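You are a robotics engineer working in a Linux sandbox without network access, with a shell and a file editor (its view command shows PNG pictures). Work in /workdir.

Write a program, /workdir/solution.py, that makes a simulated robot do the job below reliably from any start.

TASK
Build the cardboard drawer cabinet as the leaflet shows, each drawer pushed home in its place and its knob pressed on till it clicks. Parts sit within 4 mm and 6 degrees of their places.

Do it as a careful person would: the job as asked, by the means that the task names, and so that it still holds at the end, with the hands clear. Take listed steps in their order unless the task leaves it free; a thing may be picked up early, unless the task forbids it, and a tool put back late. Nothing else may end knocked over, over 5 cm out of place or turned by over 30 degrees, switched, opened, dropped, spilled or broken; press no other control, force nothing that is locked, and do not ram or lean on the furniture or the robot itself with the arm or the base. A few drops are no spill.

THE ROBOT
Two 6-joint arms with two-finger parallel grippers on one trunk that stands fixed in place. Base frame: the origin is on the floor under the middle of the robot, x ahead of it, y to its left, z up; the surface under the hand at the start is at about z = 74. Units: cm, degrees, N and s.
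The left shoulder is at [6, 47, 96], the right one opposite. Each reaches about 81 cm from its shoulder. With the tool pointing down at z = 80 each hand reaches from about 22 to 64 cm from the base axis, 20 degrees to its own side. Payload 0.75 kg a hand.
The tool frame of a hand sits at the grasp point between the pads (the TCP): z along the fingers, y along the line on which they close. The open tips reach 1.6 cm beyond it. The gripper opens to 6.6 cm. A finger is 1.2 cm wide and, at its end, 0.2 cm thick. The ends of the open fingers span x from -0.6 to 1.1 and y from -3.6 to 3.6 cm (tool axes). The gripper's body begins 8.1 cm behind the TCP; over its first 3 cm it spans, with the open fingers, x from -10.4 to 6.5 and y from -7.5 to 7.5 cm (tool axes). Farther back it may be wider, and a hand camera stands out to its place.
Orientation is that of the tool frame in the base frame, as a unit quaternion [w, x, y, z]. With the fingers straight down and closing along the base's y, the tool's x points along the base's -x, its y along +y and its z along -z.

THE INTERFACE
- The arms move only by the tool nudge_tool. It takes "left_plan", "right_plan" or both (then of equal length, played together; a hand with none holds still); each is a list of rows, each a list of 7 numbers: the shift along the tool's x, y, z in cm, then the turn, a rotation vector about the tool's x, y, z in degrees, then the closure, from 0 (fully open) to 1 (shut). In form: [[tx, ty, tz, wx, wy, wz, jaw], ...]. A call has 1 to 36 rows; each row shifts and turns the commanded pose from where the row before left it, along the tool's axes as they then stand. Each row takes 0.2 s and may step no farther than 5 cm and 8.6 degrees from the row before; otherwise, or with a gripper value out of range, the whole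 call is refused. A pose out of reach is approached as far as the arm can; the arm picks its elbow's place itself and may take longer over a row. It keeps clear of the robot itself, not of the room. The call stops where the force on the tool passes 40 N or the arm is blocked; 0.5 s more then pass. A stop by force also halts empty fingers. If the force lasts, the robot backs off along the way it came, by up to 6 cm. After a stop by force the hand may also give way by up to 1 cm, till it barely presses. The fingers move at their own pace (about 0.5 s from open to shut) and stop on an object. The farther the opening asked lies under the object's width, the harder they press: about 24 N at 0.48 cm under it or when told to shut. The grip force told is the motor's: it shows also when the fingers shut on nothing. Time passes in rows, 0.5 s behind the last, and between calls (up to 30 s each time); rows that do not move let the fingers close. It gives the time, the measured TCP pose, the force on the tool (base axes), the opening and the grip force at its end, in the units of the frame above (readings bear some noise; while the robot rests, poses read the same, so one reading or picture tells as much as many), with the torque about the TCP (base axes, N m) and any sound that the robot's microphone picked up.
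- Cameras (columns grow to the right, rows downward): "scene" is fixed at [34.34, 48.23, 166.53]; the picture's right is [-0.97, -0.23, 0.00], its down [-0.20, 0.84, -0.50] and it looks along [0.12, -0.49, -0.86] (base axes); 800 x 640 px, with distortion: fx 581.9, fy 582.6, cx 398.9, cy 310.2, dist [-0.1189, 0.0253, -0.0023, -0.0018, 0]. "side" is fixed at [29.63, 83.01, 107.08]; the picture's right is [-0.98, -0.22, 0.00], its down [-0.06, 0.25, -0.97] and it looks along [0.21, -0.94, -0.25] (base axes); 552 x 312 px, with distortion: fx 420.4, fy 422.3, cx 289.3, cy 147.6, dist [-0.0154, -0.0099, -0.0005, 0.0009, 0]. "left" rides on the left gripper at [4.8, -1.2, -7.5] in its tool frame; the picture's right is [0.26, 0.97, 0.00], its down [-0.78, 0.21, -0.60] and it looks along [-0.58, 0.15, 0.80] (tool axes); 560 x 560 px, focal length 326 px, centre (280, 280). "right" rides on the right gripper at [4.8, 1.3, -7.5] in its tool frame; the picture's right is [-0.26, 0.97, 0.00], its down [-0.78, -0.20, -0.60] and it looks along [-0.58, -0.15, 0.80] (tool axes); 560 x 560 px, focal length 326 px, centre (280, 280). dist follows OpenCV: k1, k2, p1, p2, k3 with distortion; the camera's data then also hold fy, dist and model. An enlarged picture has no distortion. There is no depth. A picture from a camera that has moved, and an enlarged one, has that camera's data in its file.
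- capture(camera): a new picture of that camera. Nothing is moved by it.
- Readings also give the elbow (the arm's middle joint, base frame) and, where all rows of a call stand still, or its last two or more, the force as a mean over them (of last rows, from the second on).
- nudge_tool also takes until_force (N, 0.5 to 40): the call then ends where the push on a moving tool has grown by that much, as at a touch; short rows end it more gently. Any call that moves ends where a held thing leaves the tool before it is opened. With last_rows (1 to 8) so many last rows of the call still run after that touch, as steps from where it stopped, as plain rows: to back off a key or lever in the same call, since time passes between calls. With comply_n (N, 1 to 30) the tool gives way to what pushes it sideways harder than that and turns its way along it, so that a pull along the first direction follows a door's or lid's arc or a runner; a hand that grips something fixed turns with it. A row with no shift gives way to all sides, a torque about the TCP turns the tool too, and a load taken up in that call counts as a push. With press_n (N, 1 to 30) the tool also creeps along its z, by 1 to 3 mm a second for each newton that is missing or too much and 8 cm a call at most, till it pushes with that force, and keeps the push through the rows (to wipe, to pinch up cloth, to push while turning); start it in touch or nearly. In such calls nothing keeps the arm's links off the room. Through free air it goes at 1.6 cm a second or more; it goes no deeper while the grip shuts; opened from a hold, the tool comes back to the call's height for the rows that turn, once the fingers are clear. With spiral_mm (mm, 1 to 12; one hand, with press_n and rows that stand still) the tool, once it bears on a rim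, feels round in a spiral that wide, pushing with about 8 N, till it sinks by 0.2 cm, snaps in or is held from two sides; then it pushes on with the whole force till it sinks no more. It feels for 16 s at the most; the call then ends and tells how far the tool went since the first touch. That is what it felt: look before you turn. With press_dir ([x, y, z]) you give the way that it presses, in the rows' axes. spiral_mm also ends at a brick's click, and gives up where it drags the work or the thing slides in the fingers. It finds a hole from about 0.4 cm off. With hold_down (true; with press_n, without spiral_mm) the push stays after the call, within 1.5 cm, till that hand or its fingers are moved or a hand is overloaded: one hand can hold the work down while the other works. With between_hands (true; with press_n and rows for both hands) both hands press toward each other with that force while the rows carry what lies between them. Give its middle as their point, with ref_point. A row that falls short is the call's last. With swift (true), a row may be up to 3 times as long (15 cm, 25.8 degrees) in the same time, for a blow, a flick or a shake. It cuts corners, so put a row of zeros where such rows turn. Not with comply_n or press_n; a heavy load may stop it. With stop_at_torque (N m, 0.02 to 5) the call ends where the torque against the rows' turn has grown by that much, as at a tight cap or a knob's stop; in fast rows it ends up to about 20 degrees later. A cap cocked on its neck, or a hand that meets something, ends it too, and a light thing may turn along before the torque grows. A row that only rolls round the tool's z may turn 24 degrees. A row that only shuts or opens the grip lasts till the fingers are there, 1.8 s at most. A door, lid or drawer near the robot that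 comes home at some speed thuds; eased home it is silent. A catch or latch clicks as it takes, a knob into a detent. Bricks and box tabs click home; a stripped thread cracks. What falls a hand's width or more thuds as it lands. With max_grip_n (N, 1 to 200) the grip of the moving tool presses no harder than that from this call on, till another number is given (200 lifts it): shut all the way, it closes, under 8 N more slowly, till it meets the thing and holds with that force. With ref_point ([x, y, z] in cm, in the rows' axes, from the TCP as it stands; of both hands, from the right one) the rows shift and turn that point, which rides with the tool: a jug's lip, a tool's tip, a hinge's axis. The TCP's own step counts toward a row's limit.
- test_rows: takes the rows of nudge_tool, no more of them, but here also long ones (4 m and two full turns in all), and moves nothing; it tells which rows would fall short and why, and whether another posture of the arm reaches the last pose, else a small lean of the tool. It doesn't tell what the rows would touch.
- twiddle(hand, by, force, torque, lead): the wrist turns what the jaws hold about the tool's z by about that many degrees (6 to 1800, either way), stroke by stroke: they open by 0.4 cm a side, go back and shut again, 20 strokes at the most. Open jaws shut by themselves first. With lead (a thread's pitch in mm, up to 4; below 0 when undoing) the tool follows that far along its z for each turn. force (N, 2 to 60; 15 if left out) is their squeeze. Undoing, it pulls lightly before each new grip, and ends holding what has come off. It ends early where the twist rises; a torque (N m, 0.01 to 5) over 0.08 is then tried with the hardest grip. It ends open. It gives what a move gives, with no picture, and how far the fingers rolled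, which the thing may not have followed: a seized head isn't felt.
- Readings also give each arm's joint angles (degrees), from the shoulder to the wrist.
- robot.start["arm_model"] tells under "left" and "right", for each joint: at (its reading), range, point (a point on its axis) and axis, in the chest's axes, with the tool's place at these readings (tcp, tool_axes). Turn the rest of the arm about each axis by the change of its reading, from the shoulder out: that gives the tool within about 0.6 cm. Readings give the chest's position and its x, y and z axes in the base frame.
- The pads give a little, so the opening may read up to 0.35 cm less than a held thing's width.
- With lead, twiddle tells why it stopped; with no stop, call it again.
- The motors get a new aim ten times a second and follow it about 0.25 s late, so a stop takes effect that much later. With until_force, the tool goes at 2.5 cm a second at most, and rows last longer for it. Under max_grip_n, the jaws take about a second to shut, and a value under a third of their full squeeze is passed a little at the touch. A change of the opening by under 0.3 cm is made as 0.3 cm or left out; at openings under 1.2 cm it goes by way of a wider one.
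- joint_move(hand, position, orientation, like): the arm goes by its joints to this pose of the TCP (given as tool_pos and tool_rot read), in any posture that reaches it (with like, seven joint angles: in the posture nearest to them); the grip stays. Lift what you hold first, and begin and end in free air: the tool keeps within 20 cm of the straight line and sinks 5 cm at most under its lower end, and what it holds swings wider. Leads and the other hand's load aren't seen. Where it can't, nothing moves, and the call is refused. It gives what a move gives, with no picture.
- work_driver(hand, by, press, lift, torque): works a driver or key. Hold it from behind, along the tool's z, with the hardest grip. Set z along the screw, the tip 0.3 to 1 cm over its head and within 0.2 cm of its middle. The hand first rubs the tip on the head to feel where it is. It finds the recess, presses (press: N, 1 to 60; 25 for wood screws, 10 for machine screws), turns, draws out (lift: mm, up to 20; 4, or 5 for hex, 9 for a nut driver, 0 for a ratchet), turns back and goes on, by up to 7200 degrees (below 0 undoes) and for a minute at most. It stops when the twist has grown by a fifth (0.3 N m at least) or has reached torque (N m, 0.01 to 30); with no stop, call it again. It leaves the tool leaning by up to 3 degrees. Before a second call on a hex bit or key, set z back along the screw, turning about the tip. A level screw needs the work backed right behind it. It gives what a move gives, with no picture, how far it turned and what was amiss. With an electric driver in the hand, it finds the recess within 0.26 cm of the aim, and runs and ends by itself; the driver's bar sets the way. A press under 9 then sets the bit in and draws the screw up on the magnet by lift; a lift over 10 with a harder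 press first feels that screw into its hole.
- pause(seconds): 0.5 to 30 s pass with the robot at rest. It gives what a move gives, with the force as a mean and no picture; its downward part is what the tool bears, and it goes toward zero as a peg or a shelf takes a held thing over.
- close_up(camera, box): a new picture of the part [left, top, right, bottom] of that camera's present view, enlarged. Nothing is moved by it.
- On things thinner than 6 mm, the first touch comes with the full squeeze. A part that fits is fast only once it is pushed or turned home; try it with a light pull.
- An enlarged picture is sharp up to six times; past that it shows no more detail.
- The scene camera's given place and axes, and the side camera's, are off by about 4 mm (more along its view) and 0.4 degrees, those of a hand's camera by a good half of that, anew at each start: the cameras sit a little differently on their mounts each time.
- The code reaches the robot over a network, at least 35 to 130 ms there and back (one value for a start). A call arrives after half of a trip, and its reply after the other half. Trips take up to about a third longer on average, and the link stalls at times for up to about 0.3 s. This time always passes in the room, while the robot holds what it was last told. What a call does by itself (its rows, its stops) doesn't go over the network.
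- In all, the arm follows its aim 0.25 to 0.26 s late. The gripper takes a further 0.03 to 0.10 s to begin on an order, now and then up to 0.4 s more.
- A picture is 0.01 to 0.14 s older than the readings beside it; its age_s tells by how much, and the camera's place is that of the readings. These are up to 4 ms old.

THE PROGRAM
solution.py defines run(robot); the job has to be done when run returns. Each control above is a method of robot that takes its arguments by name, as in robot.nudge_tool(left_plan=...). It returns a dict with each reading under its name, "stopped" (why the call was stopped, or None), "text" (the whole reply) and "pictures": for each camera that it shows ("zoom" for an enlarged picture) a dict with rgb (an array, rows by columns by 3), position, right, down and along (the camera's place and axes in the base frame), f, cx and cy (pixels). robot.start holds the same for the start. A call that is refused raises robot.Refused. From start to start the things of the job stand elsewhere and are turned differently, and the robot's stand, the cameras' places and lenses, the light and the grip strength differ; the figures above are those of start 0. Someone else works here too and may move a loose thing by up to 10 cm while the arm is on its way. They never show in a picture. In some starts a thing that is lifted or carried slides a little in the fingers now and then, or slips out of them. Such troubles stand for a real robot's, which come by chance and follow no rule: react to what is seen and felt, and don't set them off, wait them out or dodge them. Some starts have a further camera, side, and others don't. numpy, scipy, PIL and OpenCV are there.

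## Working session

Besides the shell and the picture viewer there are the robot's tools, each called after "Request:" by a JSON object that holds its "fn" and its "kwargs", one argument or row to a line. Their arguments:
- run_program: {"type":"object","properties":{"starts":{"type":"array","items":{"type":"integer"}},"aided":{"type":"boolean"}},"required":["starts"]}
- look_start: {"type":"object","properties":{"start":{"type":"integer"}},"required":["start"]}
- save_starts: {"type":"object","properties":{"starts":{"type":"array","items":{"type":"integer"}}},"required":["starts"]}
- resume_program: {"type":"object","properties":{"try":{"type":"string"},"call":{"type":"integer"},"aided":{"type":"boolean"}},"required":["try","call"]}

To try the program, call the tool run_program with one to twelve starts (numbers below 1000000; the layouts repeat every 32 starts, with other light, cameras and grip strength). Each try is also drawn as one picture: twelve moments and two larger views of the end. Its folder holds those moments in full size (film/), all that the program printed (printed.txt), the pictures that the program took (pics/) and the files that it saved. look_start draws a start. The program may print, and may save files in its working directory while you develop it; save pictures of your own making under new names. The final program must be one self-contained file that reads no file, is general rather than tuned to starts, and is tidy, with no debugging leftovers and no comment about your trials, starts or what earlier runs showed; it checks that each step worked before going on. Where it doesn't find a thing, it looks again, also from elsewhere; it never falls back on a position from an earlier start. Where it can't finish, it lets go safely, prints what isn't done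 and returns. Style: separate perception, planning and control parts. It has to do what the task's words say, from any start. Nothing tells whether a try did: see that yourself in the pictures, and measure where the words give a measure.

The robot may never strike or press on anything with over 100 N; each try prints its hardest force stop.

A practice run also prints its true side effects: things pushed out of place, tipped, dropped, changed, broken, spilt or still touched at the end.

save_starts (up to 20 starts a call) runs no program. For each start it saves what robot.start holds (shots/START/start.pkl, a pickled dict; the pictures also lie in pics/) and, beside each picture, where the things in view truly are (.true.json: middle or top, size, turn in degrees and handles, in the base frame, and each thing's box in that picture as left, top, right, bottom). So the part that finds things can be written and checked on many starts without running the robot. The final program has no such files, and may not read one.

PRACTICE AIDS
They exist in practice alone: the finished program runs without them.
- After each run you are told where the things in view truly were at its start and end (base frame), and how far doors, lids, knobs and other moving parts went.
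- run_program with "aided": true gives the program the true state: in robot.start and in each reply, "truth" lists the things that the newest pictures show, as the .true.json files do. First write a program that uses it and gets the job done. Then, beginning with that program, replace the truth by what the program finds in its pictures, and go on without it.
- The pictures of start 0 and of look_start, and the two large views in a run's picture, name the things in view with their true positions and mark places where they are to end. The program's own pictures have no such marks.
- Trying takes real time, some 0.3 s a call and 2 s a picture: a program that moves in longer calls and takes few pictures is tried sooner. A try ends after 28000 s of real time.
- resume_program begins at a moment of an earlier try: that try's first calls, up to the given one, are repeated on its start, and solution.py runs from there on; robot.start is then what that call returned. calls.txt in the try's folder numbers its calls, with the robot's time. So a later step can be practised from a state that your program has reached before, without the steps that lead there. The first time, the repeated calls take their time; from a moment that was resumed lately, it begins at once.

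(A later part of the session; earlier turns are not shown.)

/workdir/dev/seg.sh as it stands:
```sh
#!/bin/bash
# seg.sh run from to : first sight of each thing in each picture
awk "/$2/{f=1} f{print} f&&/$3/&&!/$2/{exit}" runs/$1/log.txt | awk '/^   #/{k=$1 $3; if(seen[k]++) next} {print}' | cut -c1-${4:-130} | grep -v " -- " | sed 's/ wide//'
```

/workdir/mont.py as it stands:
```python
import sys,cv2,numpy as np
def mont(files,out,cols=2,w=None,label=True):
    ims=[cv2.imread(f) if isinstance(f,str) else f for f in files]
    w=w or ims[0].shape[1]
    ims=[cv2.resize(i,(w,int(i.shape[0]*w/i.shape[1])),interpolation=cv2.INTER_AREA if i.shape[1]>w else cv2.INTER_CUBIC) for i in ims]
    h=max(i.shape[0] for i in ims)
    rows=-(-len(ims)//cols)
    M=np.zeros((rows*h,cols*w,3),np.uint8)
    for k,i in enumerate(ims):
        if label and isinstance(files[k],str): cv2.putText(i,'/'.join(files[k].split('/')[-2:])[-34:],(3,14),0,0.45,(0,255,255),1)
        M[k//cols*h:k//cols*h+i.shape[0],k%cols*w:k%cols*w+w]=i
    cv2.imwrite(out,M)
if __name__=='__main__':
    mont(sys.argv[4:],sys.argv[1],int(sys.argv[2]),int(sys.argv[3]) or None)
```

```bash
cd /workdir; dev/seg.sh 017_start14 "post_watcher  red" "t=848" 140 | head -90
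```

```text
  post_watcher  red drawer  t=818 call=619 real=1508
    watcher ['left', 'right'] [36. 22. 97.]
   #295 left plinth s0.60 n416 c0.74 ok [ 0.07 -0.01 -0.02] [0.  0.2 0.1]
   #296 right plinth s0.63 n214 c0.72 ok [-0.01  0.04 -0.06] [-0.1 -0.   0.1]
   #297 scene plinth s0.52 n434 c0.74 ok [0.02 0.01 0.01] [ 0.   0.1 -0. ]
   #298 side plinth s0.50 n133 c0.60 ok [ 0.02 -0.02  0.01] [0.  0.1 0.1]
   #295 left deck s0.41 n292 c0.72 ok [-0.01  0.04  0.01] [ 0.1 -0.1  0.1]
   #296 right deck s0.52 n434 c0.48 ok [-0.    0.02  0.02] [0.3 0.1 0. ]
   #297 scene deck s0.48 n169 c0.68 ok [-0.01  0.02  0.02] [0. 0. 0.]
   #298 side deck s0.34 n229 c0.68 ok [-0.02  0.03 -0.01] [ 0.1 -0.  -0. ]
   #295 left back s0.71 n33 c0.96 ok [ 0.   -0.01  0.01] [ 0.1 -0.1  0. ]
   #297 scene back s0.69 n145 c0.95 ok [-0.01 -0.01 -0.  ] [-0.1 -0.3 -0. ]
   #298 side back s0.61 n89 c0.94 ok [0.04 0.01 0.  ] [ 0.2 -0.6 -0.2]
   #295 left roof s0.66 n261 c0.79 ok [ 0.04  0.   -0.02] [ 0.4 -0.1 -0.1]
   #296 right roof s0.52 n218 c0.37 ok [-0.06  0.04  0.02] [ 0.1 -0.1 -0.1]
   #297 scene roof s0.56 n437 c0.62 ok [ 0.01 -0.02  0.01] [0. 0. 0.]
   #298 side roof s0.69 n98 c0.80 ok [-0.    0.   -0.01] [ 0.1 -0.  -0.1]
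   #295 left red drawer(held) s0.55 n367 c0.85 ok [ 0.1  -0.02 -0.15] [0.1 0.9 0.3]
   #296 right red drawer(held) s0.61 n177 c0.90 ok [ 0.   -0.02  0.03] [-0.3 -0.5 -0.2]
   #297 scene red drawer(held) s0.59 n360 c0.88 ok [ 0.   -0.1   0.01] [ 0.2 -0.1  0. ]
   #298 side red drawer(held) s0.57 n231 c0.76 ok [ 0.    0.05 -0.04] [ 0.2  0.5 -0. ]
   #299 left plinth s0.58 n380 c0.74 ok [-0.   -0.01 -0.02] [-0.1  0.2  0.1]
   #300 right plinth s0.65 n267 c0.69 ok [-0.04 -0.04 -0.02] [-0.1  0.4  0.1]
   #299 left deck s0.38 n289 c0.69 ok [-0.    0.    0.03] [ 0.1 -0.2  0. ]
   #300 right deck s0.55 n406 c0.46 ok [0.   0.02 0.  ] [ 0.4 -0.  -0.1]
   #299 left back s0.74 n28 c0.95 ok [-0. -0. -0.] [ 0. -0. -0.]
   #299 left roof s0.66 n260 c0.79 ok [0.04 0.   0.01] [ 0.2 -0.1 -0.1]
   #300 right roof s0.35 n102 c0.24 NO [-0.03  0.01  0.03] [ 0.2 -0.2  0.1]
   #299 left red drawer(held) s0.58 n398 c0.80 ok [ 0.04  0.03 -0.03] [0.1 0.4 0.3]
   #300 right red drawer(held) s0.78 n175 c0.92 ok [-0.   -0.04  0.07] [-0.1 -0.4 -0. ]
    settle 0.31 -> 0.05 in 1
   #301 left plinth s0.59 n378 c0.74 ok [ 0.   -0.01 -0.  ] [-0.   0.2  0. ]
   #302 right plinth s0.64 n271 c0.70 ok [-0.01 -0.01 -0.02] [-0.1  0.2  0.1]
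   #301 left deck s0.39 n285 c0.72 ok [-0.    0.02  0.03] [ 0.  -0.2 -0.1]
   #302 right deck s0.52 n405 c0.44 ok [0.01 0.04 0.  ] [ 0.4 -0.  -0. ]
   #301 left back s0.75 n27 c0.98 ok [ 0.01 -0.02  0.02] [ 0.  -0.  -0.1]
   #301 left roof s0.67 n261 c0.76 ok [0.04 0.02 0.03] [ 0.2 -0.1 -0.1]
   #302 right roof s0.23 n77 c0.46 NO [-0.05  0.02  0.04] [-0.2 -0.1  0.1]
   #301 left red drawer(held) s0.55 n370 c0.70 ok [ 0.01  0.   -0.01] [-0.1  0.5 -0.2]
   #302 right red drawer(held) s0.87 n172 c0.91 ok [-0.01 -0.02  0.04] [-0.  -0.5 -0. ]
    settle 0.09 -> 0.08 in 2
   advance from [-0.06 -9.47  0.4   0.  ] call=632
   #303 left plinth s0.57 n379 c0.74 ok [-0.02 -0.01  0.  ] [-0.2  0.2 -0.1]
   #304 right plinth s0.56 n182 c0.67 ok [ 0.01 -0.02  0.  ] [ 0.  -0.  -0.1]
   #305 scene plinth s0.53 n384 c0.72 ok [0.02 0.03 0.01] [-0.1  0.1 -0.1]
   #303 left deck s0.42 n266 c0.79 ok [-0.03  0.08  0.02] [ 0.1 -0.1 -0.3]
   #304 right deck s0.54 n389 c0.45 ok [0.01 0.04 0.  ] [ 0.4  0.1 -0.3]
   #305 scene deck s0.51 n165 c0.69 ok [-0.01  0.03 -0.01] [-0.2  0.1  0. ]
   #303 left back s0.76 n28 c0.96 ok [ 0.1   0.01 -0.  ] [ 0.   0.9 -0. ]
   #305 scene back s0.68 n144 c0.94 ok [-0.02 -0.01 -0.  ] [-0.  -0.3 -0. ]
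   #303 left roof s0.66 n260 c0.78 ok [0.04 0.17 0.02] [ 0.2 -0.1 -0.3]
   #304 right roof s0.22 n68 c0.57 NO [-0.05 -0.01  0.04] [-0.1  0.3 -0. ]
   #305 scene roof s0.56 n435 c0.61 ok [-0.03 -0.04 -0.01] [-0.  0.  0.]
   #303 left red drawer(held) s0.56 n304 c0.73 ok [ 0.08 -0.01 -0.11] [-0.1  0.8 -0.1]
   #304 right red drawer(held) s0.54 n176 c0.89 ok [-0.04  0.    0.05] [-0.1 -1.2 -0. ]
   #305 scene red drawer(held) s0.59 n317 c0.62 ok [ 0.   -0.05 -0.  ] [ 0.4 -0.1 -0.1]
   advanced to [-0.2  -7.7   0.49  0.  ] turn [-0.  -0.2  0.5] short 4.92
   advance from [-0.2  -7.7   0.49  0.  ] call=636
   #306 left plinth s0.07 n440 c0.46 NO [-0.09  0.09 -0.02] [ 0.  -0.   0.5]
   #307 right plinth s0.08 n78 c0.12 NO [-0.3  -0.06  0.08] [-0.1  0.1 -0.2]
   #308 scene plinth s0.03 n385 c0.40 NO [-0.05  0.14 -0.02] [ 0.  -0.  -0.2]
   #306 left deck s0.33 n224 c0.75 ok [0.07 0.25 0.13] [-0.2 -0.4  0.2]
   #307 right deck s0.42 n406 c0.32 ok [ 0.08 -0.01  0.04] [ 0.4  0.2 -0.1]
   #308 scene deck s0.21 n171 c0.67 NO [0.08 0.1  0.07] [-0.2  0.3  0. ]
   #306 left back s0.46 n24 c0.50 ok [ 0.22  0.03 -0.01] [-0.  2. -0.]
   #308 scene back s0.29 n194 c0.80 NO [ 0.26 -0.02 -0.01] [0.  2.1 0.2]
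   #306 left roof s0.48 n255 c0.77 ok [0.   0.62 0.07] [ 0.1 -0.4  1. ]
      surprise 40
   #307 right roof s0.04 n27 c0.84 NO [-0.07  0.    0.05] [ 0.1 -0.   0.1]
   #308 scene roof s0.25 n426 c0.41 NO [ 0.18 -0.04  0.15] [-0.1  0.3  0.2]
   #306 left red drawer(held) s0.55 n226 c0.84 ok [-0.23 -0.08  0.21] [ 0.9 -0.3  0.7]
   #307 right red drawer(held) s0.57 n171 c0.91 ok [ 0.04 -0.01 -0.08] [0.1 0.2 0. ]
   #308 scene red drawer(held) s0.61 n388 c0.66 ok [ 0.06  0.04 -0.05] [-0.2  0.4 -0.4]
   advanced to [ 0.13 -6.02  0.5   0.  ] turn [ 0.8  1.  11.1] short 3.68
   #309 left plinth s0.60 n390 c0.75 ok [-0.03 -0.05 -0.04] [-0.1  0.1  0. ]
   #310 right plinth s0.41 n233 c0.64 ok [ 0.13  0.03 -0.02] [ 0.1  0.1 -0.5]
   #309 left deck s0.41 n279 c0.69 ok [0.1  0.02 0.04] [-0.   0.   0.4]
   #310 right deck s0.59 n403 c0.49 ok [-0.06  0.13 -0.01] [0.3 0.  0.5]
   #309 left back s0.49 n23 c0.50 ok [-0.05 -0.   -0.  ] [ 0.  -0.4  0.2]
   #309 left roof s0.71 n253 c0.80 ok [ 0.06 -0.01 -0.05] [ 0.  -0.1 -0.1]
   #310 right roof s0.40 n75 c0.51 ok [-0.12  0.04  0.06] [-0.1  0.   0. ]
   #309 left red drawer(held) s0.50 n332 c0.81 ok [ 0.07  0.08 -0.06] [-0.5  0.2 -0.2]
   #310 right red drawer(held) s0.87 n172 c0.91 ok [ 0.   -0.01  0.03] [-0.1  0.3 -0. ]
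   t=848 right   right hand out of reach, approached as far as the arm can: row 1 (row 1: joint 2 at its end (1 is at the shoulder); short b
```

```bash
cd /workdir; python mont.py v/m.png 2 700 runs/017_start14/o/{301,302,303,306}.jpg
```

```text
(no output)
```

View /workdir/v/m.png

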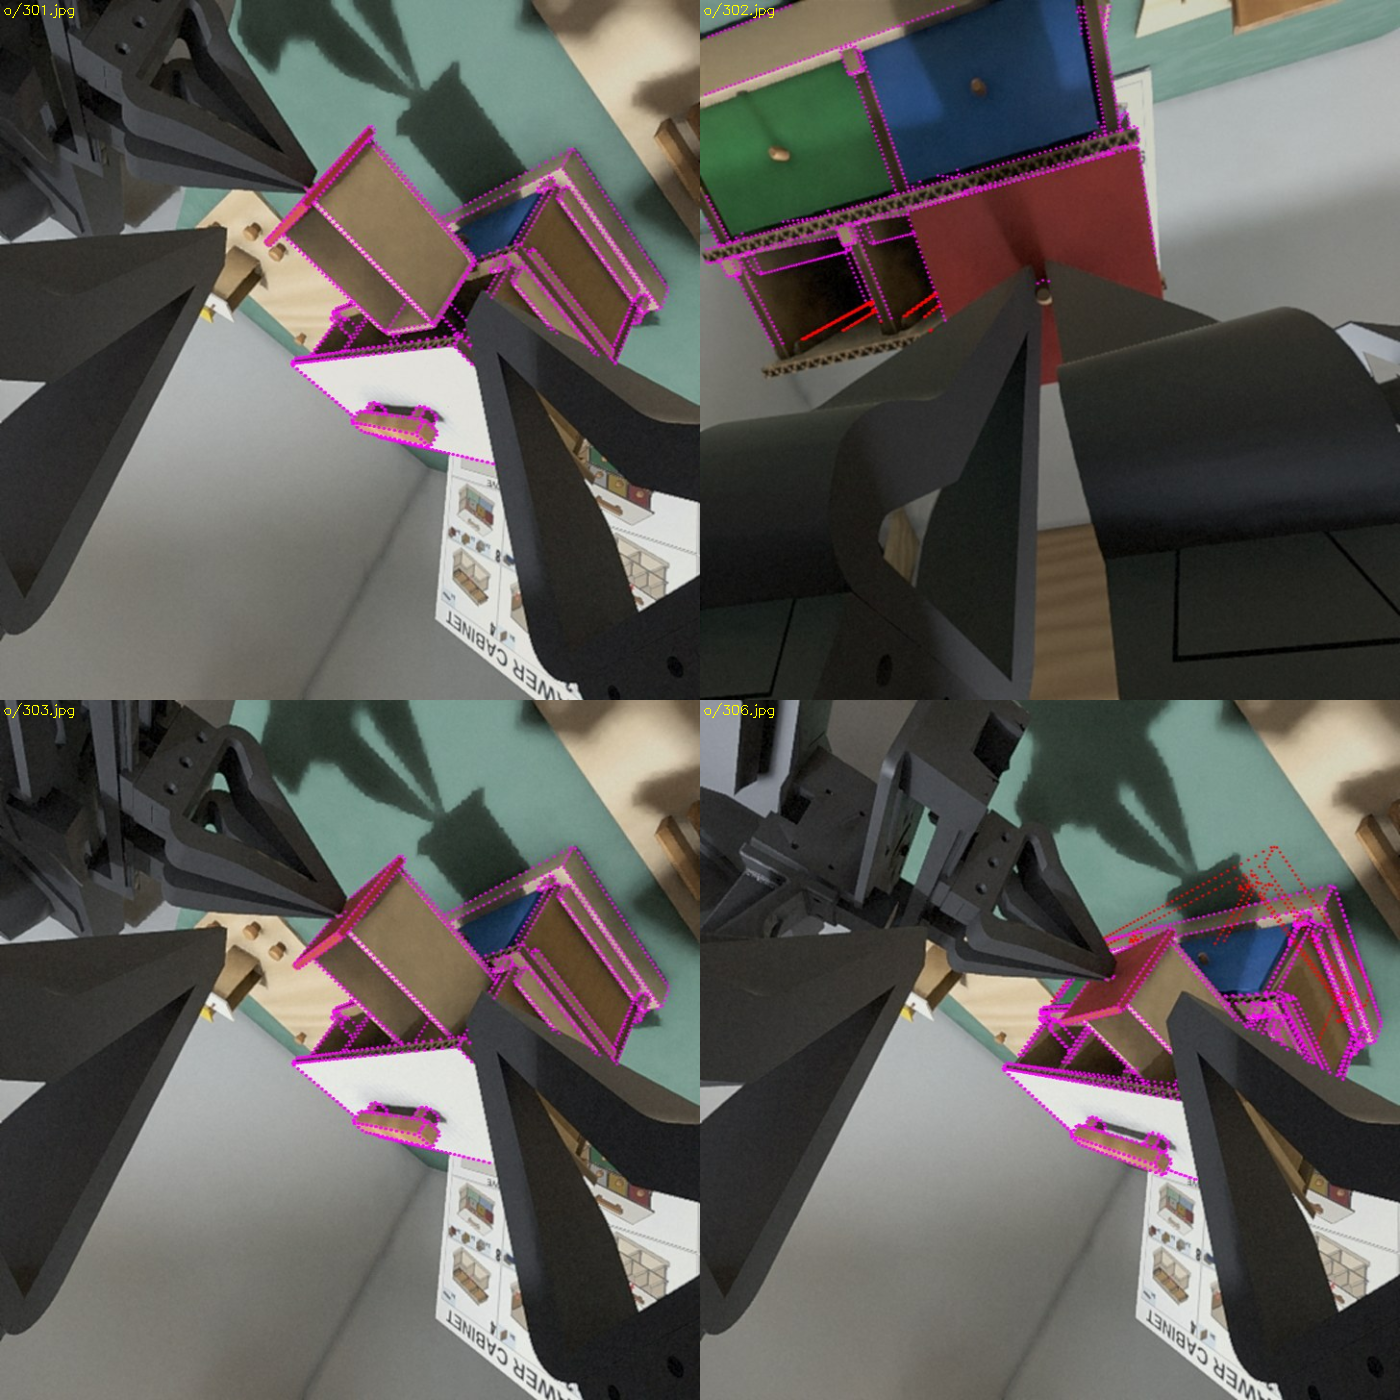

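```bash
cd /workdir; sed -n '/== back t=142/,$p' runs/017_start12/log.txt | grep -E "advance|SETB|settle|watcher \[|TRUTH" | cut -c1-150 | head -64
```

```text
    settle 0.19 -> 0.18 in 1
    settle 0.16 -> 0.02 in 1
    watcher ['right', 'left'] [28. -2. 92.]
    settle 0.38 -> 0.16 in 6
    settle 0.23 -> 0.11 in 4
   advance from [0.1  0.02 1.84 0.  ] call=84
   advanced to [0.36 0.11 0.63 0.  ] turn [-1.5  1.2 -0.1] short 0.89
   advance from [0.36 0.11 0.63 0.  ] call=88
   advanced to [0.36 0.11 0.67 0.  ] turn [-1.2  0.3 -0. ] short 0.87
    settle 0.28 -> 0.11 in 3
   advance from [0.06 0.09 1.89 0.  ] call=99
   advanced to [0.34 0.88 1.25 0.  ] turn [ 0.  -1.9  1.6] short 1.26
    settle 0.27 -> 0.18 in 6
    settle 0.24 -> 0.12 in 5
    settle 0.31 -> 0.07 in 1
   advance from [0.03 0.03 1.97 0.  ] call=125
   advanced to [0.28 0.13 0.7  0.  ] turn [-0.4  0.5 -0.1] short 0.78
   advance from [0.28 0.13 0.7  0.  ] call=129
   advanced to [0.27 0.13 0.65 0.  ] turn [-0.6  0.4 -0.1] short 0.76
!! SETBACK the back does not go in t=224 call=134
  TRUTH plinth [50.3, -2.7, 75.7] -92.0 back[0.  4.5 8.7] y0 t1
    watcher ['right', 'left'] [28. -2. 92.]
    settle 0.40 -> 0.18 in 6
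    settle 0.21 -> 0.11 in 3
   advance from [-0.04  0.09  1.83  0.  ] call=154
   advanced to [0.27 0.55 1.29 0.  ] turn [ 0.  -0.2  0.2] short 1.29
    settle 0.20 -> 0.13 in 4
   advance from [0.01 0.11 2.01 0.  ] call=166
   advanced to [0.44 0.49 1.34 0.  ] turn [-0.8 -0.5  1. ] short 1.48
    settle 0.26 -> 0.09 in 2
   advance from [-0.03  0.05  1.7   0.  ] call=176
   advanced to [0.19 0.1  0.47 0.  ] turn [-1.3  1.3 -0.2] short 0.70
   advance from [0.19 0.1  0.47 0.  ] call=180
   advanced to [0.32 0.12 0.62 0.  ] turn [-1.5  0.8 -0.2] short 0.89
!! SETBACK the back does not go in t=268 call=185
  TRUTH plinth [50.5, -2.7, 75.7] -93.0 back[0.1 4.5 8.6] y0 t2
    settle 0.30 -> 0.17 in 1
    settle 0.10 -> 0.07 in 3
    watcher ['left', 'right'] [28. -3. 91.]
    settle 0.31 -> 0.09 in 2
   advance from [-0.   -0.05  1.64  0.  ] call=215
   advanced to [-0.19  0.05  0.7   0.  ] turn [0.8 1.1 0.1] short 0.84
   advance from [-0.19  0.05  0.7   0.  ] call=219
   advanced to [-0.15  0.07  0.52  0.  ] turn [1.5 1.4 0.1] short 0.78
    settle 0.51 -> 0.12 in 5
    settle 0.26 -> 0.04 in 4
   advance from [0.02 0.03 1.86 0.  ] call=239
   advanced to [-0.57  0.04  0.91  0.  ] turn [1.1 0.4 0.1] short 1.09
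    settle 0.18 -> 0.07 in 2
   advance from [ 0.02 -0.01  1.98  0.  ] call=249
   advanced to [-0.04  0.51  1.38  0.  ] turn [ 0.1 -1.  -0.3] short 1.40
!! SETBACK the back does not go in t=346 call=254
  TRUTH plinth [50.8, -2.7, 75.7] -92.0 back[-0.1  4.8  9.3] y0 t2
    watcher ['left', 'right'] [29. -3. 91.]
    settle 0.13 -> 0.09 in 4
    settle 0.09 -> 0.19 in 6
   advance from [-0.09 -0.14  2.04  0.  ] call=275
   advanced to [-0.19  0.47  1.36  0.  ] turn [ 0.2  0.1 -1.1] short 1.38
    settle 0.27 -> 0.14 in 4
   advance from [ 0.04 -0.1   1.84  0.  ] call=287
   advanced to [-0.23  0.1   0.71  0.  ] turn [1.1 1.2 0.1] short 0.89
   advance from [-0.23  0.1   0.71  0.  ] call=291
   advanced to [-0.2   0.11  0.66  0.  ] turn [1.1 0.9 0.1] short 0.86
    settle 0.23 -> 0.09 in 4
```

```bash
cd /workdir; awk '$1>=70 && $1<=125' runs/017_start12/settle.txt | cut -c1-200 | head -36
```

```text
73 left err0 [ 0.05  0.41 -2.14  0.47  1.08 -1.44] err [ 0.09 -0.5   0.66 -0.19 -0.26  0.05] cmd [ 0.02 -2.3   1.88 -0.47 -0.99  0.8 ] sense [-1. -1.  1. -1. -1.  1.]
74 left err0 [ 0.09 -0.5   0.66 -0.19 -0.26  0.05] err [ 0.1  -0.16  0.31  0.07  0.16  0.2 ] cmd [-0.04 -0.35  0.77  0.11 -0.27  0.81] sense [-1.  1. -1.  1.  1.  1.]
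75 left err0 [ 0.1  -0.16  0.31  0.07  0.16  0.2 ] err [-0.12  0.07 -0.21  0.19 -0.34  0.33] cmd [-0.22 -0.21  0.47  0.11 -0.77  0.86] sense [-1.  1. -1.  1. -1.  1.]
76 left err0 [-0.12  0.07 -0.21  0.19 -0.34  0.33] err [-0.15  0.08  0.18  0.48 -0.01  0.14] cmd [ 0.14 -0.18  1.34  0.16 -0.37  0.92] sense [1. 1. 1. 1. 1. 1.]
77 left err0 [-0.15  0.08  0.18  0.48 -0.01  0.14] err [ 0.1   0.13 -0.21  0.25  0.17 -0.11] cmd [ 0.36 -0.18  0.56 -0.43 -0.37  0.83] sense [ 1.  1. -1. -1.  1.  1.]
78 left err0 [ 0.1   0.13 -0.21  0.25  0.17 -0.11] err [-0.05  0.08  0.27 -0.2  -0.15  0.08] cmd [-0.16 -0.16  1.27 -0.62 -0.6   0.7 ] sense [-1.  1.  1. -1. -1.  1.]
81 left err0 [-0.18  1.09 -1.78  0.42  0.59 -0.94] err [ 0.25  0.3  -0.22 -0.23  0.32 -0.04] cmd [ 0.31 -1.81  1.1  -0.51 -0.5   0.72] sense [ 1. -1.  1. -1. -1.  1.]
82 left err0 [ 0.25  0.3  -0.22 -0.23  0.32 -0.04] err [-0.24  0.1   0.03  0.12 -0.05  0.14] cmd [-0.29 -2.08  1.29 -0.   -0.77  0.71] sense [-1. -1.  1.  1. -1.  1.]
83 left err0 [-0.24  0.1   0.03  0.12 -0.05  0.14] err [-0.02  0.09 -0.13  0.49  0.13 -0.19] cmd [ 0.19 -2.04  1.3   0.03 -0.79  0.78] sense [ 1. -1.  1.  1. -1.  1.]
84 left err0 [-0.02  0.09 -0.13  0.49  0.13 -0.19] err [-0.01  0.01  0.03 -0.21 -0.2  -0.2 ] cmd [ 0.19 -2.04  1.35 -0.51 -0.83  0.62] sense [ 1. -1.  1. -1. -1.  1.]
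97 left err0 [-0.16 -0.15 -0.22  0.46 -0.43 -0.59] err [-0.02 -0.39  0.1   0.22  0.28 -0.74] cmd [ 0.18 -0.99  1.51 -0.4  -0.67  0.19] sense [ 1.  1.  1. -1.  1.  1.]
98 left err0 [-0.02 -0.39  0.1   0.22  0.28 -0.74] err [ 0.02 -0.38  0.14  0.09  0.06 -0.21] cmd [ 0.17 -0.69  1.55 -0.54 -0.9   0.87] sense [ 1.  1.  1. -1. -1.  1.]
99 left err0 [ 0.02 -0.38  0.14  0.09  0.06 -0.21] err [ 0.02  0.26 -0.64  0.05  0.27 -0.09] cmd [ 0.18 -0.41  0.89 -0.51 -0.88  0.79] sense [ 1.  1. -1. -1. -1.  1.]
109 left err0 [-0.02 -0.12 -0.89  0.37  0.45 -0.68] err [-0.03 -0.16  0.12 -0.24 -0.31  0.58] cmd [ 0.18 -2.09  2.07 -0.88 -1.04  1.63] sense [ 1. -1.  1. -1. -1.  1.]
110 left err0 [-0.03 -0.16  0.12 -0.24 -0.31  0.58] err [-0.01  0.27  0.17 -0.37 -0.13  0.28] cmd [ 0.18 -0.4   2.1  -0.54 -0.74  1.07] sense [ 1.  1.  1.  1.  1. -1.]
111 left err0 [-0.01  0.27  0.17 -0.37 -0.13  0.28] err [ 0.06  0.35  0.21 -0.22  0.29  0.38] cmd [ 0.19 -1.99  1.86 -0.21 -0.63  1.08] sense [ 1. -1. -1.  1.  1. -1.]
112 left err0 [ 0.06  0.35  0.21 -0.22  0.29  0.38] err [ 0.06  0.35  0.16 -0.3   0.05  0.38] cmd [ 0.22 -2.22  1.81 -0.3  -0.89  1.13] sense [ 1. -1. -1.  1. -1. -1.]
113 left err0 [ 0.06  0.35  0.16 -0.3   0.05  0.38] err [ 0.1   0.12  0.14  0.31 -0.08  0.09] cmd [ 0.22 -2.45  1.63 -0.03 -0.87  1.12] sense [ 1. -1. -1.  1. -1. -1.]
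114 left err0 [ 0.1   0.12  0.14  0.31 -0.08  0.09] err [-0.19 -0.07  0.17  0.06 -0.18  0.01] cmd [-0.18 -2.39  1.66 -0.71 -0.93  0.98] sense [-1. -1. -1. -1. -1. -1.]
118 left err0 [-0.06 -0.58 -0.11  0.41  0.25 -0.2 ] err [ 0.01 -0.01 -0.06 -0.57 -0.05 -0.07] cmd [ 0.13 -0.49  1.76 -0.93 -0.91  0.84] sense [ 1.  1.  1. -1. -1. -1.]
119 left err0 [ 0.01 -0.01 -0.06 -0.57 -0.05 -0.07] err [ 0.03  0.35 -0.11 -0.44  0.01  0.26] cmd [ 0.16 -0.49  1.78 -0.24 -0.93  0.9 ] sense [ 1.  1.  1.  1. -1. -1.]
120 left err0 [ 0.03  0.35 -0.11 -0.44  0.01  0.26] err [ 0.07  0.32 -0.13  0.29  0.03  0.15] cmd [ 0.18 -2.18  1.87  0.06 -0.9   1.06] sense [ 1. -1.  1.  1. -1. -1.]
121 left err0 [ 0.07  0.32 -0.13  0.29  0.03  0.15] err [ 0.1   0.33 -0.2   0.14  0.09  0.04] cmd [ 0.19 -2.43  1.85 -0.49 -0.9   1.01] sense [ 1. -1.  1. -1. -1. -1.]
122 left err0 [ 0.1   0.33 -0.2   0.14  0.09  0.04] err [ 0.1  -0.21  0.2  -0.11 -0.12  0.07] cmd [-0.06 -2.65  2.02 -0.43 -0.87  0.95] sense [-1. -1.  1. -1. -1. -1.]
125 left err0 [ 0.01  0.66 -1.55  0.18  0.41 -0.45] err [ 0.02 -0.13  0.01 -0.07  0.04  0.14] cmd [-0.18 -2.54  1.92 -0.26 -0.85  0.45] sense [-1. -1.  1. -1. -1. -1.]
```

```bash
cd /workdir; dev/seg.sh 017_start5 "== deck t=390" "== deck t=418" 140 | grep -vE "#.* (plinth|back|wall|knob)" | grep -v TRUTH | head -50
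```

```text
== deck t=390 call=269 real=747
  route pick r w1.49 tilt0 c0.0 | fit r w1.49 tilt0 c0.2 0.1s
 pick deck  t=390 call=269 real=747
   #124 right deck s0.61 n493 c0.80 ok [ 0.15 -0.05  0.26] [ 0.1 -0.3 -0.1]
    settle 0.33 -> 0.09 in 1
   #125 right deck s0.57 n496 c0.85 ok [ 0.01 -0.01  0.03] [ 0.1 -0.  -0. ]
    settle 0.22 -> 0.12 in 1
  close_on right deck  t=400 call=276 real=760
    shut 1.36 of 1.49 off [-0.04  0.   -0.13]
   #126 right deck(held) s0.51 n492 c0.75 ok [-0.01 -0.02 -0.  ] [0.3 0.2 0.1]
  route fit r w1.49 tilt0 c0.2 0.1s
 fit deck deck  t=404 call=279 real=770
  post_watcher  deck  t=411 call=280 real=782
    watcher ['left', 'right'] [ 46.  10. 104.]
   #127 left deck(held) s0.08 n495 c0.61 NO [ 0.04 -0.05  0.03] [ 0.9  0.2 -0.5]
   #128 right deck(held) s0.12 n476 c0.58 NO [ 0.12 -0.04  0.  ] [-0.7  0.3 -0.6]
   #129 scene deck(held) s0.13 n485 c0.74 NO [-0.05 -0.01 -0.1 ] [ 0.6 -0.1  0.3]
   #130 side deck(held) s0.08 n455 c0.75 NO [-0.02  0.07  0.02] [-0.1  0.1 -0.1]
      surprise 31
      surprise 31
   #131 right deck(held) s0.13 n472 c0.58 NO [ 0.12 -0.06  0.03] [-1.   0.3 -0.8]
   #132 right deck(held) s0.14 n479 c0.57 NO [-0.03 -0.03  0.06] [-0.1 -0.3 -1.4]
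   #133 scene deck(held) s0.11 n483 c0.74 NO [ 0.04 -0.08  0.04] [0.4 0.1 0. ]
   #134 side deck(held) s0.08 n462 c0.68 NO [0.04 0.03 0.28] [-1.4  0.7 -0.1]
      surprise 30
      surprise 30
!! SETBACK the deck is not to be seen in the right hand t=414 call=289
  BELIEF back[-0.03  0.09 -0.07]
== deck t=414 call=289 real=808
  route fit r w1.49 tilt0 c3.2 0.1s
 fit deck deck  t=414 call=289 real=808
  post_watcher  deck  t=418 call=290 real=811
    watcher ['left', 'right'] [ 46.  10. 104.]
   #135 left deck(held) s0.12 n489 c0.69 NO [-0.11 -0.04 -0.23] [-0.6 -1.2  0.9]
   #136 right deck(held) s0.14 n488 c0.52 NO [-0.06 -0.13  0.04] [-0.3  0.8 -1.4]
   #137 scene deck(held) s0.12 n477 c0.71 NO [-0.    0.01 -0.03] [-0.3 -0.7  0.4]
   #138 side deck(held) s0.11 n455 c0.77 NO [ 0.04 -0.18  0.13] [-0.   0.7  0.6]
   #139 right deck(held) s0.14 n489 c0.52 NO [-0.06 -0.14  0.01] [-0.2  0.5 -1.3]
   #140 right deck(held) s0.14 n482 c0.54 NO [-0.06 -0.12  0.04] [-0.4  0.1 -1. ]
   #141 scene deck(held) s0.11 n478 c0.73 NO [-0.06  0.43 -0.02] [ 0.4 -0.2 -0.7]
   #142 side deck(held) s0.07 n457 c0.72 NO [-0.02  0.09 -0.05] [-2.5  0.3 -0.3]
      surprise 29
      surprise 29
!! SETBACK the deck is not to be seen in the right hand t=418 call=298
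  BELIEF back[-0.03  0.08 -0.07]
== deck t=418 call=298 real=828
```

```bash
cd /workdir; python mont.py v/m.png 2 600 runs/017_start5/o/{126,128,127,129}.jpg; cat src/d_belief.py | sed -n 1,267p
```

```text
from c_edges import *  # dev

# =============================================================================
# Perception, part 2: one Kalman filter for the robot's errors and all poses
# =============================================================================


def spread(shifts, degrees):
    """A covariance of steps from standard deviations in cm and degrees (one number or three each)."""
    return np.diag(np.concatenate([np.broadcast_to(shifts, 3), np.broadcast_to(degrees, 3) * DEG]) ** 2)


def carried(covariance, T):
    """A covariance of steps along the axes of A, as one along the axes of A @ T."""
    return step_map(T) @ covariance @ step_map(T).T


class Belief:
    """The joint covariance of small corrections to all members; each member has six."""

    def __init__(self):
        self.members, self.covariance = [], np.zeros((0, 0))

    def enrol(self, member):
        self.members.append(member)
        self.covariance = np.pad(self.covariance, (0, 6))
        return slice(len(self.covariance) - 6, len(self.covariance))

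    def restart(self, columns, covariance):
        self.fade(columns, 0.0, covariance)

    def fade(self, columns, kept, added):
        self.covariance[columns] *= kept
        self.covariance[:, columns] *= kept
        self.covariance[columns, columns] += added

    def save(self):
        return self.covariance.copy(), [dict(vars(member)) for member in self.members]

    def restore(self, saved):
        self.covariance = saved[0].copy()
        for member, values in zip(self.members, saved[1]):
            vars(member).update(values)

    def relative(self, observer, target):
        """The target's pose in the observer's axes, and how the corrections step it."""
        (A, slopes_a), (B, slopes_b) = observer.locate(), target.locate()
        T = inverse(A) @ B
        return T, slopes_b - step_map(T) @ slopes_a

    def doubt(self, slopes):
        return slopes @ self.covariance @ slopes.T

    def fuse(self, slopes, information, pull):
        """Takes in evidence on a step (its information and its pull at zero); surprising evidence counts less."""
        doubt = self.doubt(slopes)
        surprise = pull @ np.linalg.pinv(information + information @ doubt @ information, 1e-9, hermitian=True) @ pull
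        weight = min(1.0, 16 / max(surprise, 1e-9)) ** 2
        gain = self.covariance @ slopes.T @ np.linalg.inv(np.eye(6) + weight * information @ doubt) * weight
        self.covariance -= gain @ information @ slopes @ self.covariance
        self.covariance = (self.covariance + self.covariance.T) / 2
        for member, step in zip(self.members, (gain @ pull).reshape(-1, 6)):
            member.correct(step)
        return surprise


class Node:
    """Something with an uncertain pose in the axes of its parent (None for the base frame)."""

    def __init__(self, belief, parent, local, covariance):
        self.belief, self.columns = belief, belief.enrol(self)
        self.reset(parent, local, covariance)

    def reset(self, parent, local, covariance):
        self.parent, self.local = parent, local
        self.belief.restart(self.columns, covariance)

    def loosen(self, covariance):
        self.belief.fade(self.columns, 1.0, covariance)

    def correct(self, step):
        self.local = moved(self.local, step)

    def locate(self):
        slopes = np.zeros((6, len(self.belief.covariance)))
        slopes[:, self.columns] = np.eye(6)
        if self.parent is None:
            return self.local, slopes
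        T, above = self.parent.locate()
        return T @ self.local, slopes + step_map(self.local) @ above

    @property
    def pose(self):
        return self.local if self.parent is None else self.parent.pose @ self.local


class Linkage:
    """Where an arm's joints put its tool, given that each of them reads wrong by an unknown angle."""

    def __init__(self, belief, arm):
        self.belief, self.arm, self.columns = belief, arm, belief.enrol(self)
        self.offsets = np.zeros(6)
        belief.restart(self.columns, np.diag(np.array([0.9, 0.6, 0.6, 1.8, 1.0, 3.5]) ** 2) * DEG**2)

    def correct(self, step):
        self.offsets = self.offsets + step

    def locate(self):
        slopes = np.zeros((6, len(self.belief.covariance)))
        slopes[:, self.columns] = self.arm.kinematics.jacobian(self.arm.q + self.offsets)
        return self.pose, slopes

    @property
    def pose(self):
        return self.arm.kinematics.tool(self.arm.q + self.offsets)


class Hand(Node):
    """The true tool frame. Beyond the joints' offsets it wanders a little as the arm moves."""

    WANDER = spread(0.13, 0.3)

    def __init__(self, belief, arm):
        super().__init__(belief, Linkage(belief, arm), np.eye(4), self.WANDER)
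        self.arm, self.side, self.last = arm, arm.side, arm.q
        self.load, self.grasp, self.slack = None, None, 0.0

    def catch_up(self):
        travel, self.last = np.abs(self.arm.q - self.last).sum(), self.arm.q
        kept = math.exp(-travel / (90 * DEG))
        self.local = blend(np.eye(4), self.local, kept)
        self.belief.fade(self.columns, kept, (1 - kept**2) * self.WANDER)
        self.belief.fade(self.parent.columns, 1.0, np.eye(6) * min(travel, 2.0) * (0.015 * DEG) ** 2)

    @property
    def angles(self):
        return self.arm.q + self.parent.offsets

    def reading_for(self, T, like):
        """What the joints have to read for the true tool to be at T."""
        return self.arm.kinematics.nearest(T @ inverse(self.local), like + self.parent.offsets) - self.parent.offsets

    def bodies(self):
        return self.arm.kinematics.bodies(self.angles, self.arm.opening)


class Thing(Node):
    """A part of the kit. It lies loose (no parent), is held (a hand) or is built in (the part that it sits on).
    A firm part is measured as a piece of its parent's shape."""

    def __init__(self, belief, kind, T, covariance):
        super().__init__(belief, None, T, covariance)
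        self.kind, self.shape, self.place, self.firm = kind, kind.shape, None, False
        self.certain, self.misses = True, 0

    def shift_by(self, move, added):
        """Takes the thing to lie at a pose that is given in its own axes."""
        self.reset(self.parent, self.local @ move, carried(self.belief.covariance[self.columns, self.columns], move) + added)

    def detach(self, parent, covariance):
        """Leaves the thing where it is, but from now on with another parent."""
        self.reset(parent, self.pose if parent is None else inverse(parent.pose) @ self.pose, covariance)

    @property
    def middle(self):
        return apply(self.pose, self.shape.middle)

    @property
    def loose(self):
        return self.parent is None


def resting_doubt(kind, T, sideways, yaw, height=0.05, tilt=0.3):
    """The covariance for a part that rests at T."""
    level = pose(apply(T, kind.shape.middle))
    return carried(spread((sideways, sideways, height), (tilt, tilt, yaw)), inverse(level) @ T)


def grip_doubt(thing, slide, swing, skew=0.8):
    """The covariance for a held part: it may slide and swing between the pads, but hardly skew."""
    return carried(spread((slide, 0.04, slide), (skew, swing, skew)), pose(-FINGERTIP) @ thing.local)


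def play_of(thing):
    """The covariance for a part in its place: the back can lean in its slot, and the others can slide."""
    if thing.kind is BACK:
        return carried(spread((0.05, 0.02, 0.01), (2.5, 0.03, 0.1)), shift(0, -BACK_LINE, -LOWER_FLOOR) @ thing.local)
    if thing.kind in (DECK, ROOF):
        return spread((0.05, 0.2, 0.02), (0.1, 0.1, 0.2))
    return carried(spread((0.1, 0.25, 0.02), (0.1, 0.1, 1.0)), pose(-thing.shape.middle))


def offset_of(thing):
    """How far a part's middle lies from its place."""
    return ((thing.local - thing.place.pose) @ pose(thing.shape.middle))[:3, 3]


class World:
    """All that is believed: hands, cameras, parts and the table."""

    def __init__(self, arms, start):
        self.belief = Belief()
        self.hands = {side: Hand(self.belief, arm) for side, arm in arms.items()}
        self.cameras, self.mounts, self.lenses = {}, {}, {}
        for name, picture in start["pictures"].items():
            view = self.lenses[name] = View(picture, name, [])
            if name in self.hands:
                self.mounts[name] = inverse(arms[name].read) @ view.given
                self.cameras[name] = Node(self.belief, self.hands[name], self.mounts[name], spread((0.17, 0.17, 0.25), 0.3))
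            else:
                self.cameras[name] = Node(self.belief, None, view.given, spread((0.45, 0.45, 0.9), 0.45))
        self.things, self.plinth, self.table = [], None, None
        self.last_seen, self.lost = {}, []

    def add(self, kind, T, covariance):
        self.things.append(Thing(self.belief, kind, T, covariance))
        if kind is PLINTH:
            self.plinth = self.things[-1]
        return self.things[-1]

    def forget(self, thing):
        """Drops a part that is not where it was believed to be."""
        self.last_seen[thing.kind] = thing.middle
        if isinstance(thing.parent, Hand):
            thing.parent.load = None
        self.things.remove(thing)
        self.lost.append(thing.kind)

    def loose(self, kind=None):
        return [thing for thing in self.things if thing.loose and kind in (None, thing.kind)]

    def missing(self):
        """The kinds of all parts whose whereabouts are not known."""
        kinds = [PLINTH] + [place.kind for place in LEAFLET]
        for thing in self.things:
            kinds.remove(thing.kind)
        return kinds

    def built(self):
        return [thing for thing in self.things if thing.place is not None]

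    def frame(self):
        """The parts of the cabinet's frame that can move a little on the plinth."""
        return [thing for thing in self.built() if thing.kind in (BACK, DECK, ROOF)]

    def part_at(self, name):
        return next((thing for thing in self.built() if thing.place.name == name), None)

    def host_of(self, place):
        return self.plinth if place.host is None else self.part_at(place.host.name)

    def rebuild(self):
        """Gives each part the shape that it makes with the firm parts on it."""
        for host in self.things:
            firm = [solid.placed(thing.local) for thing in self.things if thing.firm and thing.parent is host for solid in thing.shape.solids]
            host.shape = Shape(host.kind.shape.solids + firm) if firm else host.kind.shape

    def jostle(self, things):
        """Allows for the cabinet having been touched: it may have slid, and its frame and these parts may have moved within their play."""
        self.plinth.loosen(resting_doubt(PLINTH, self.plinth.pose, 0.1, 0.5, 0, 0))
        for thing in self.built():
            if thing in self.frame() or thing in things:
                thing.reset(thing.parent, thing.local, play_of(thing))

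    def obstacles(self, without=()):
        """Each part's own shape and pose."""
        return [(thing.kind.shape, thing.pose) for thing in self.things if thing not in without]
```

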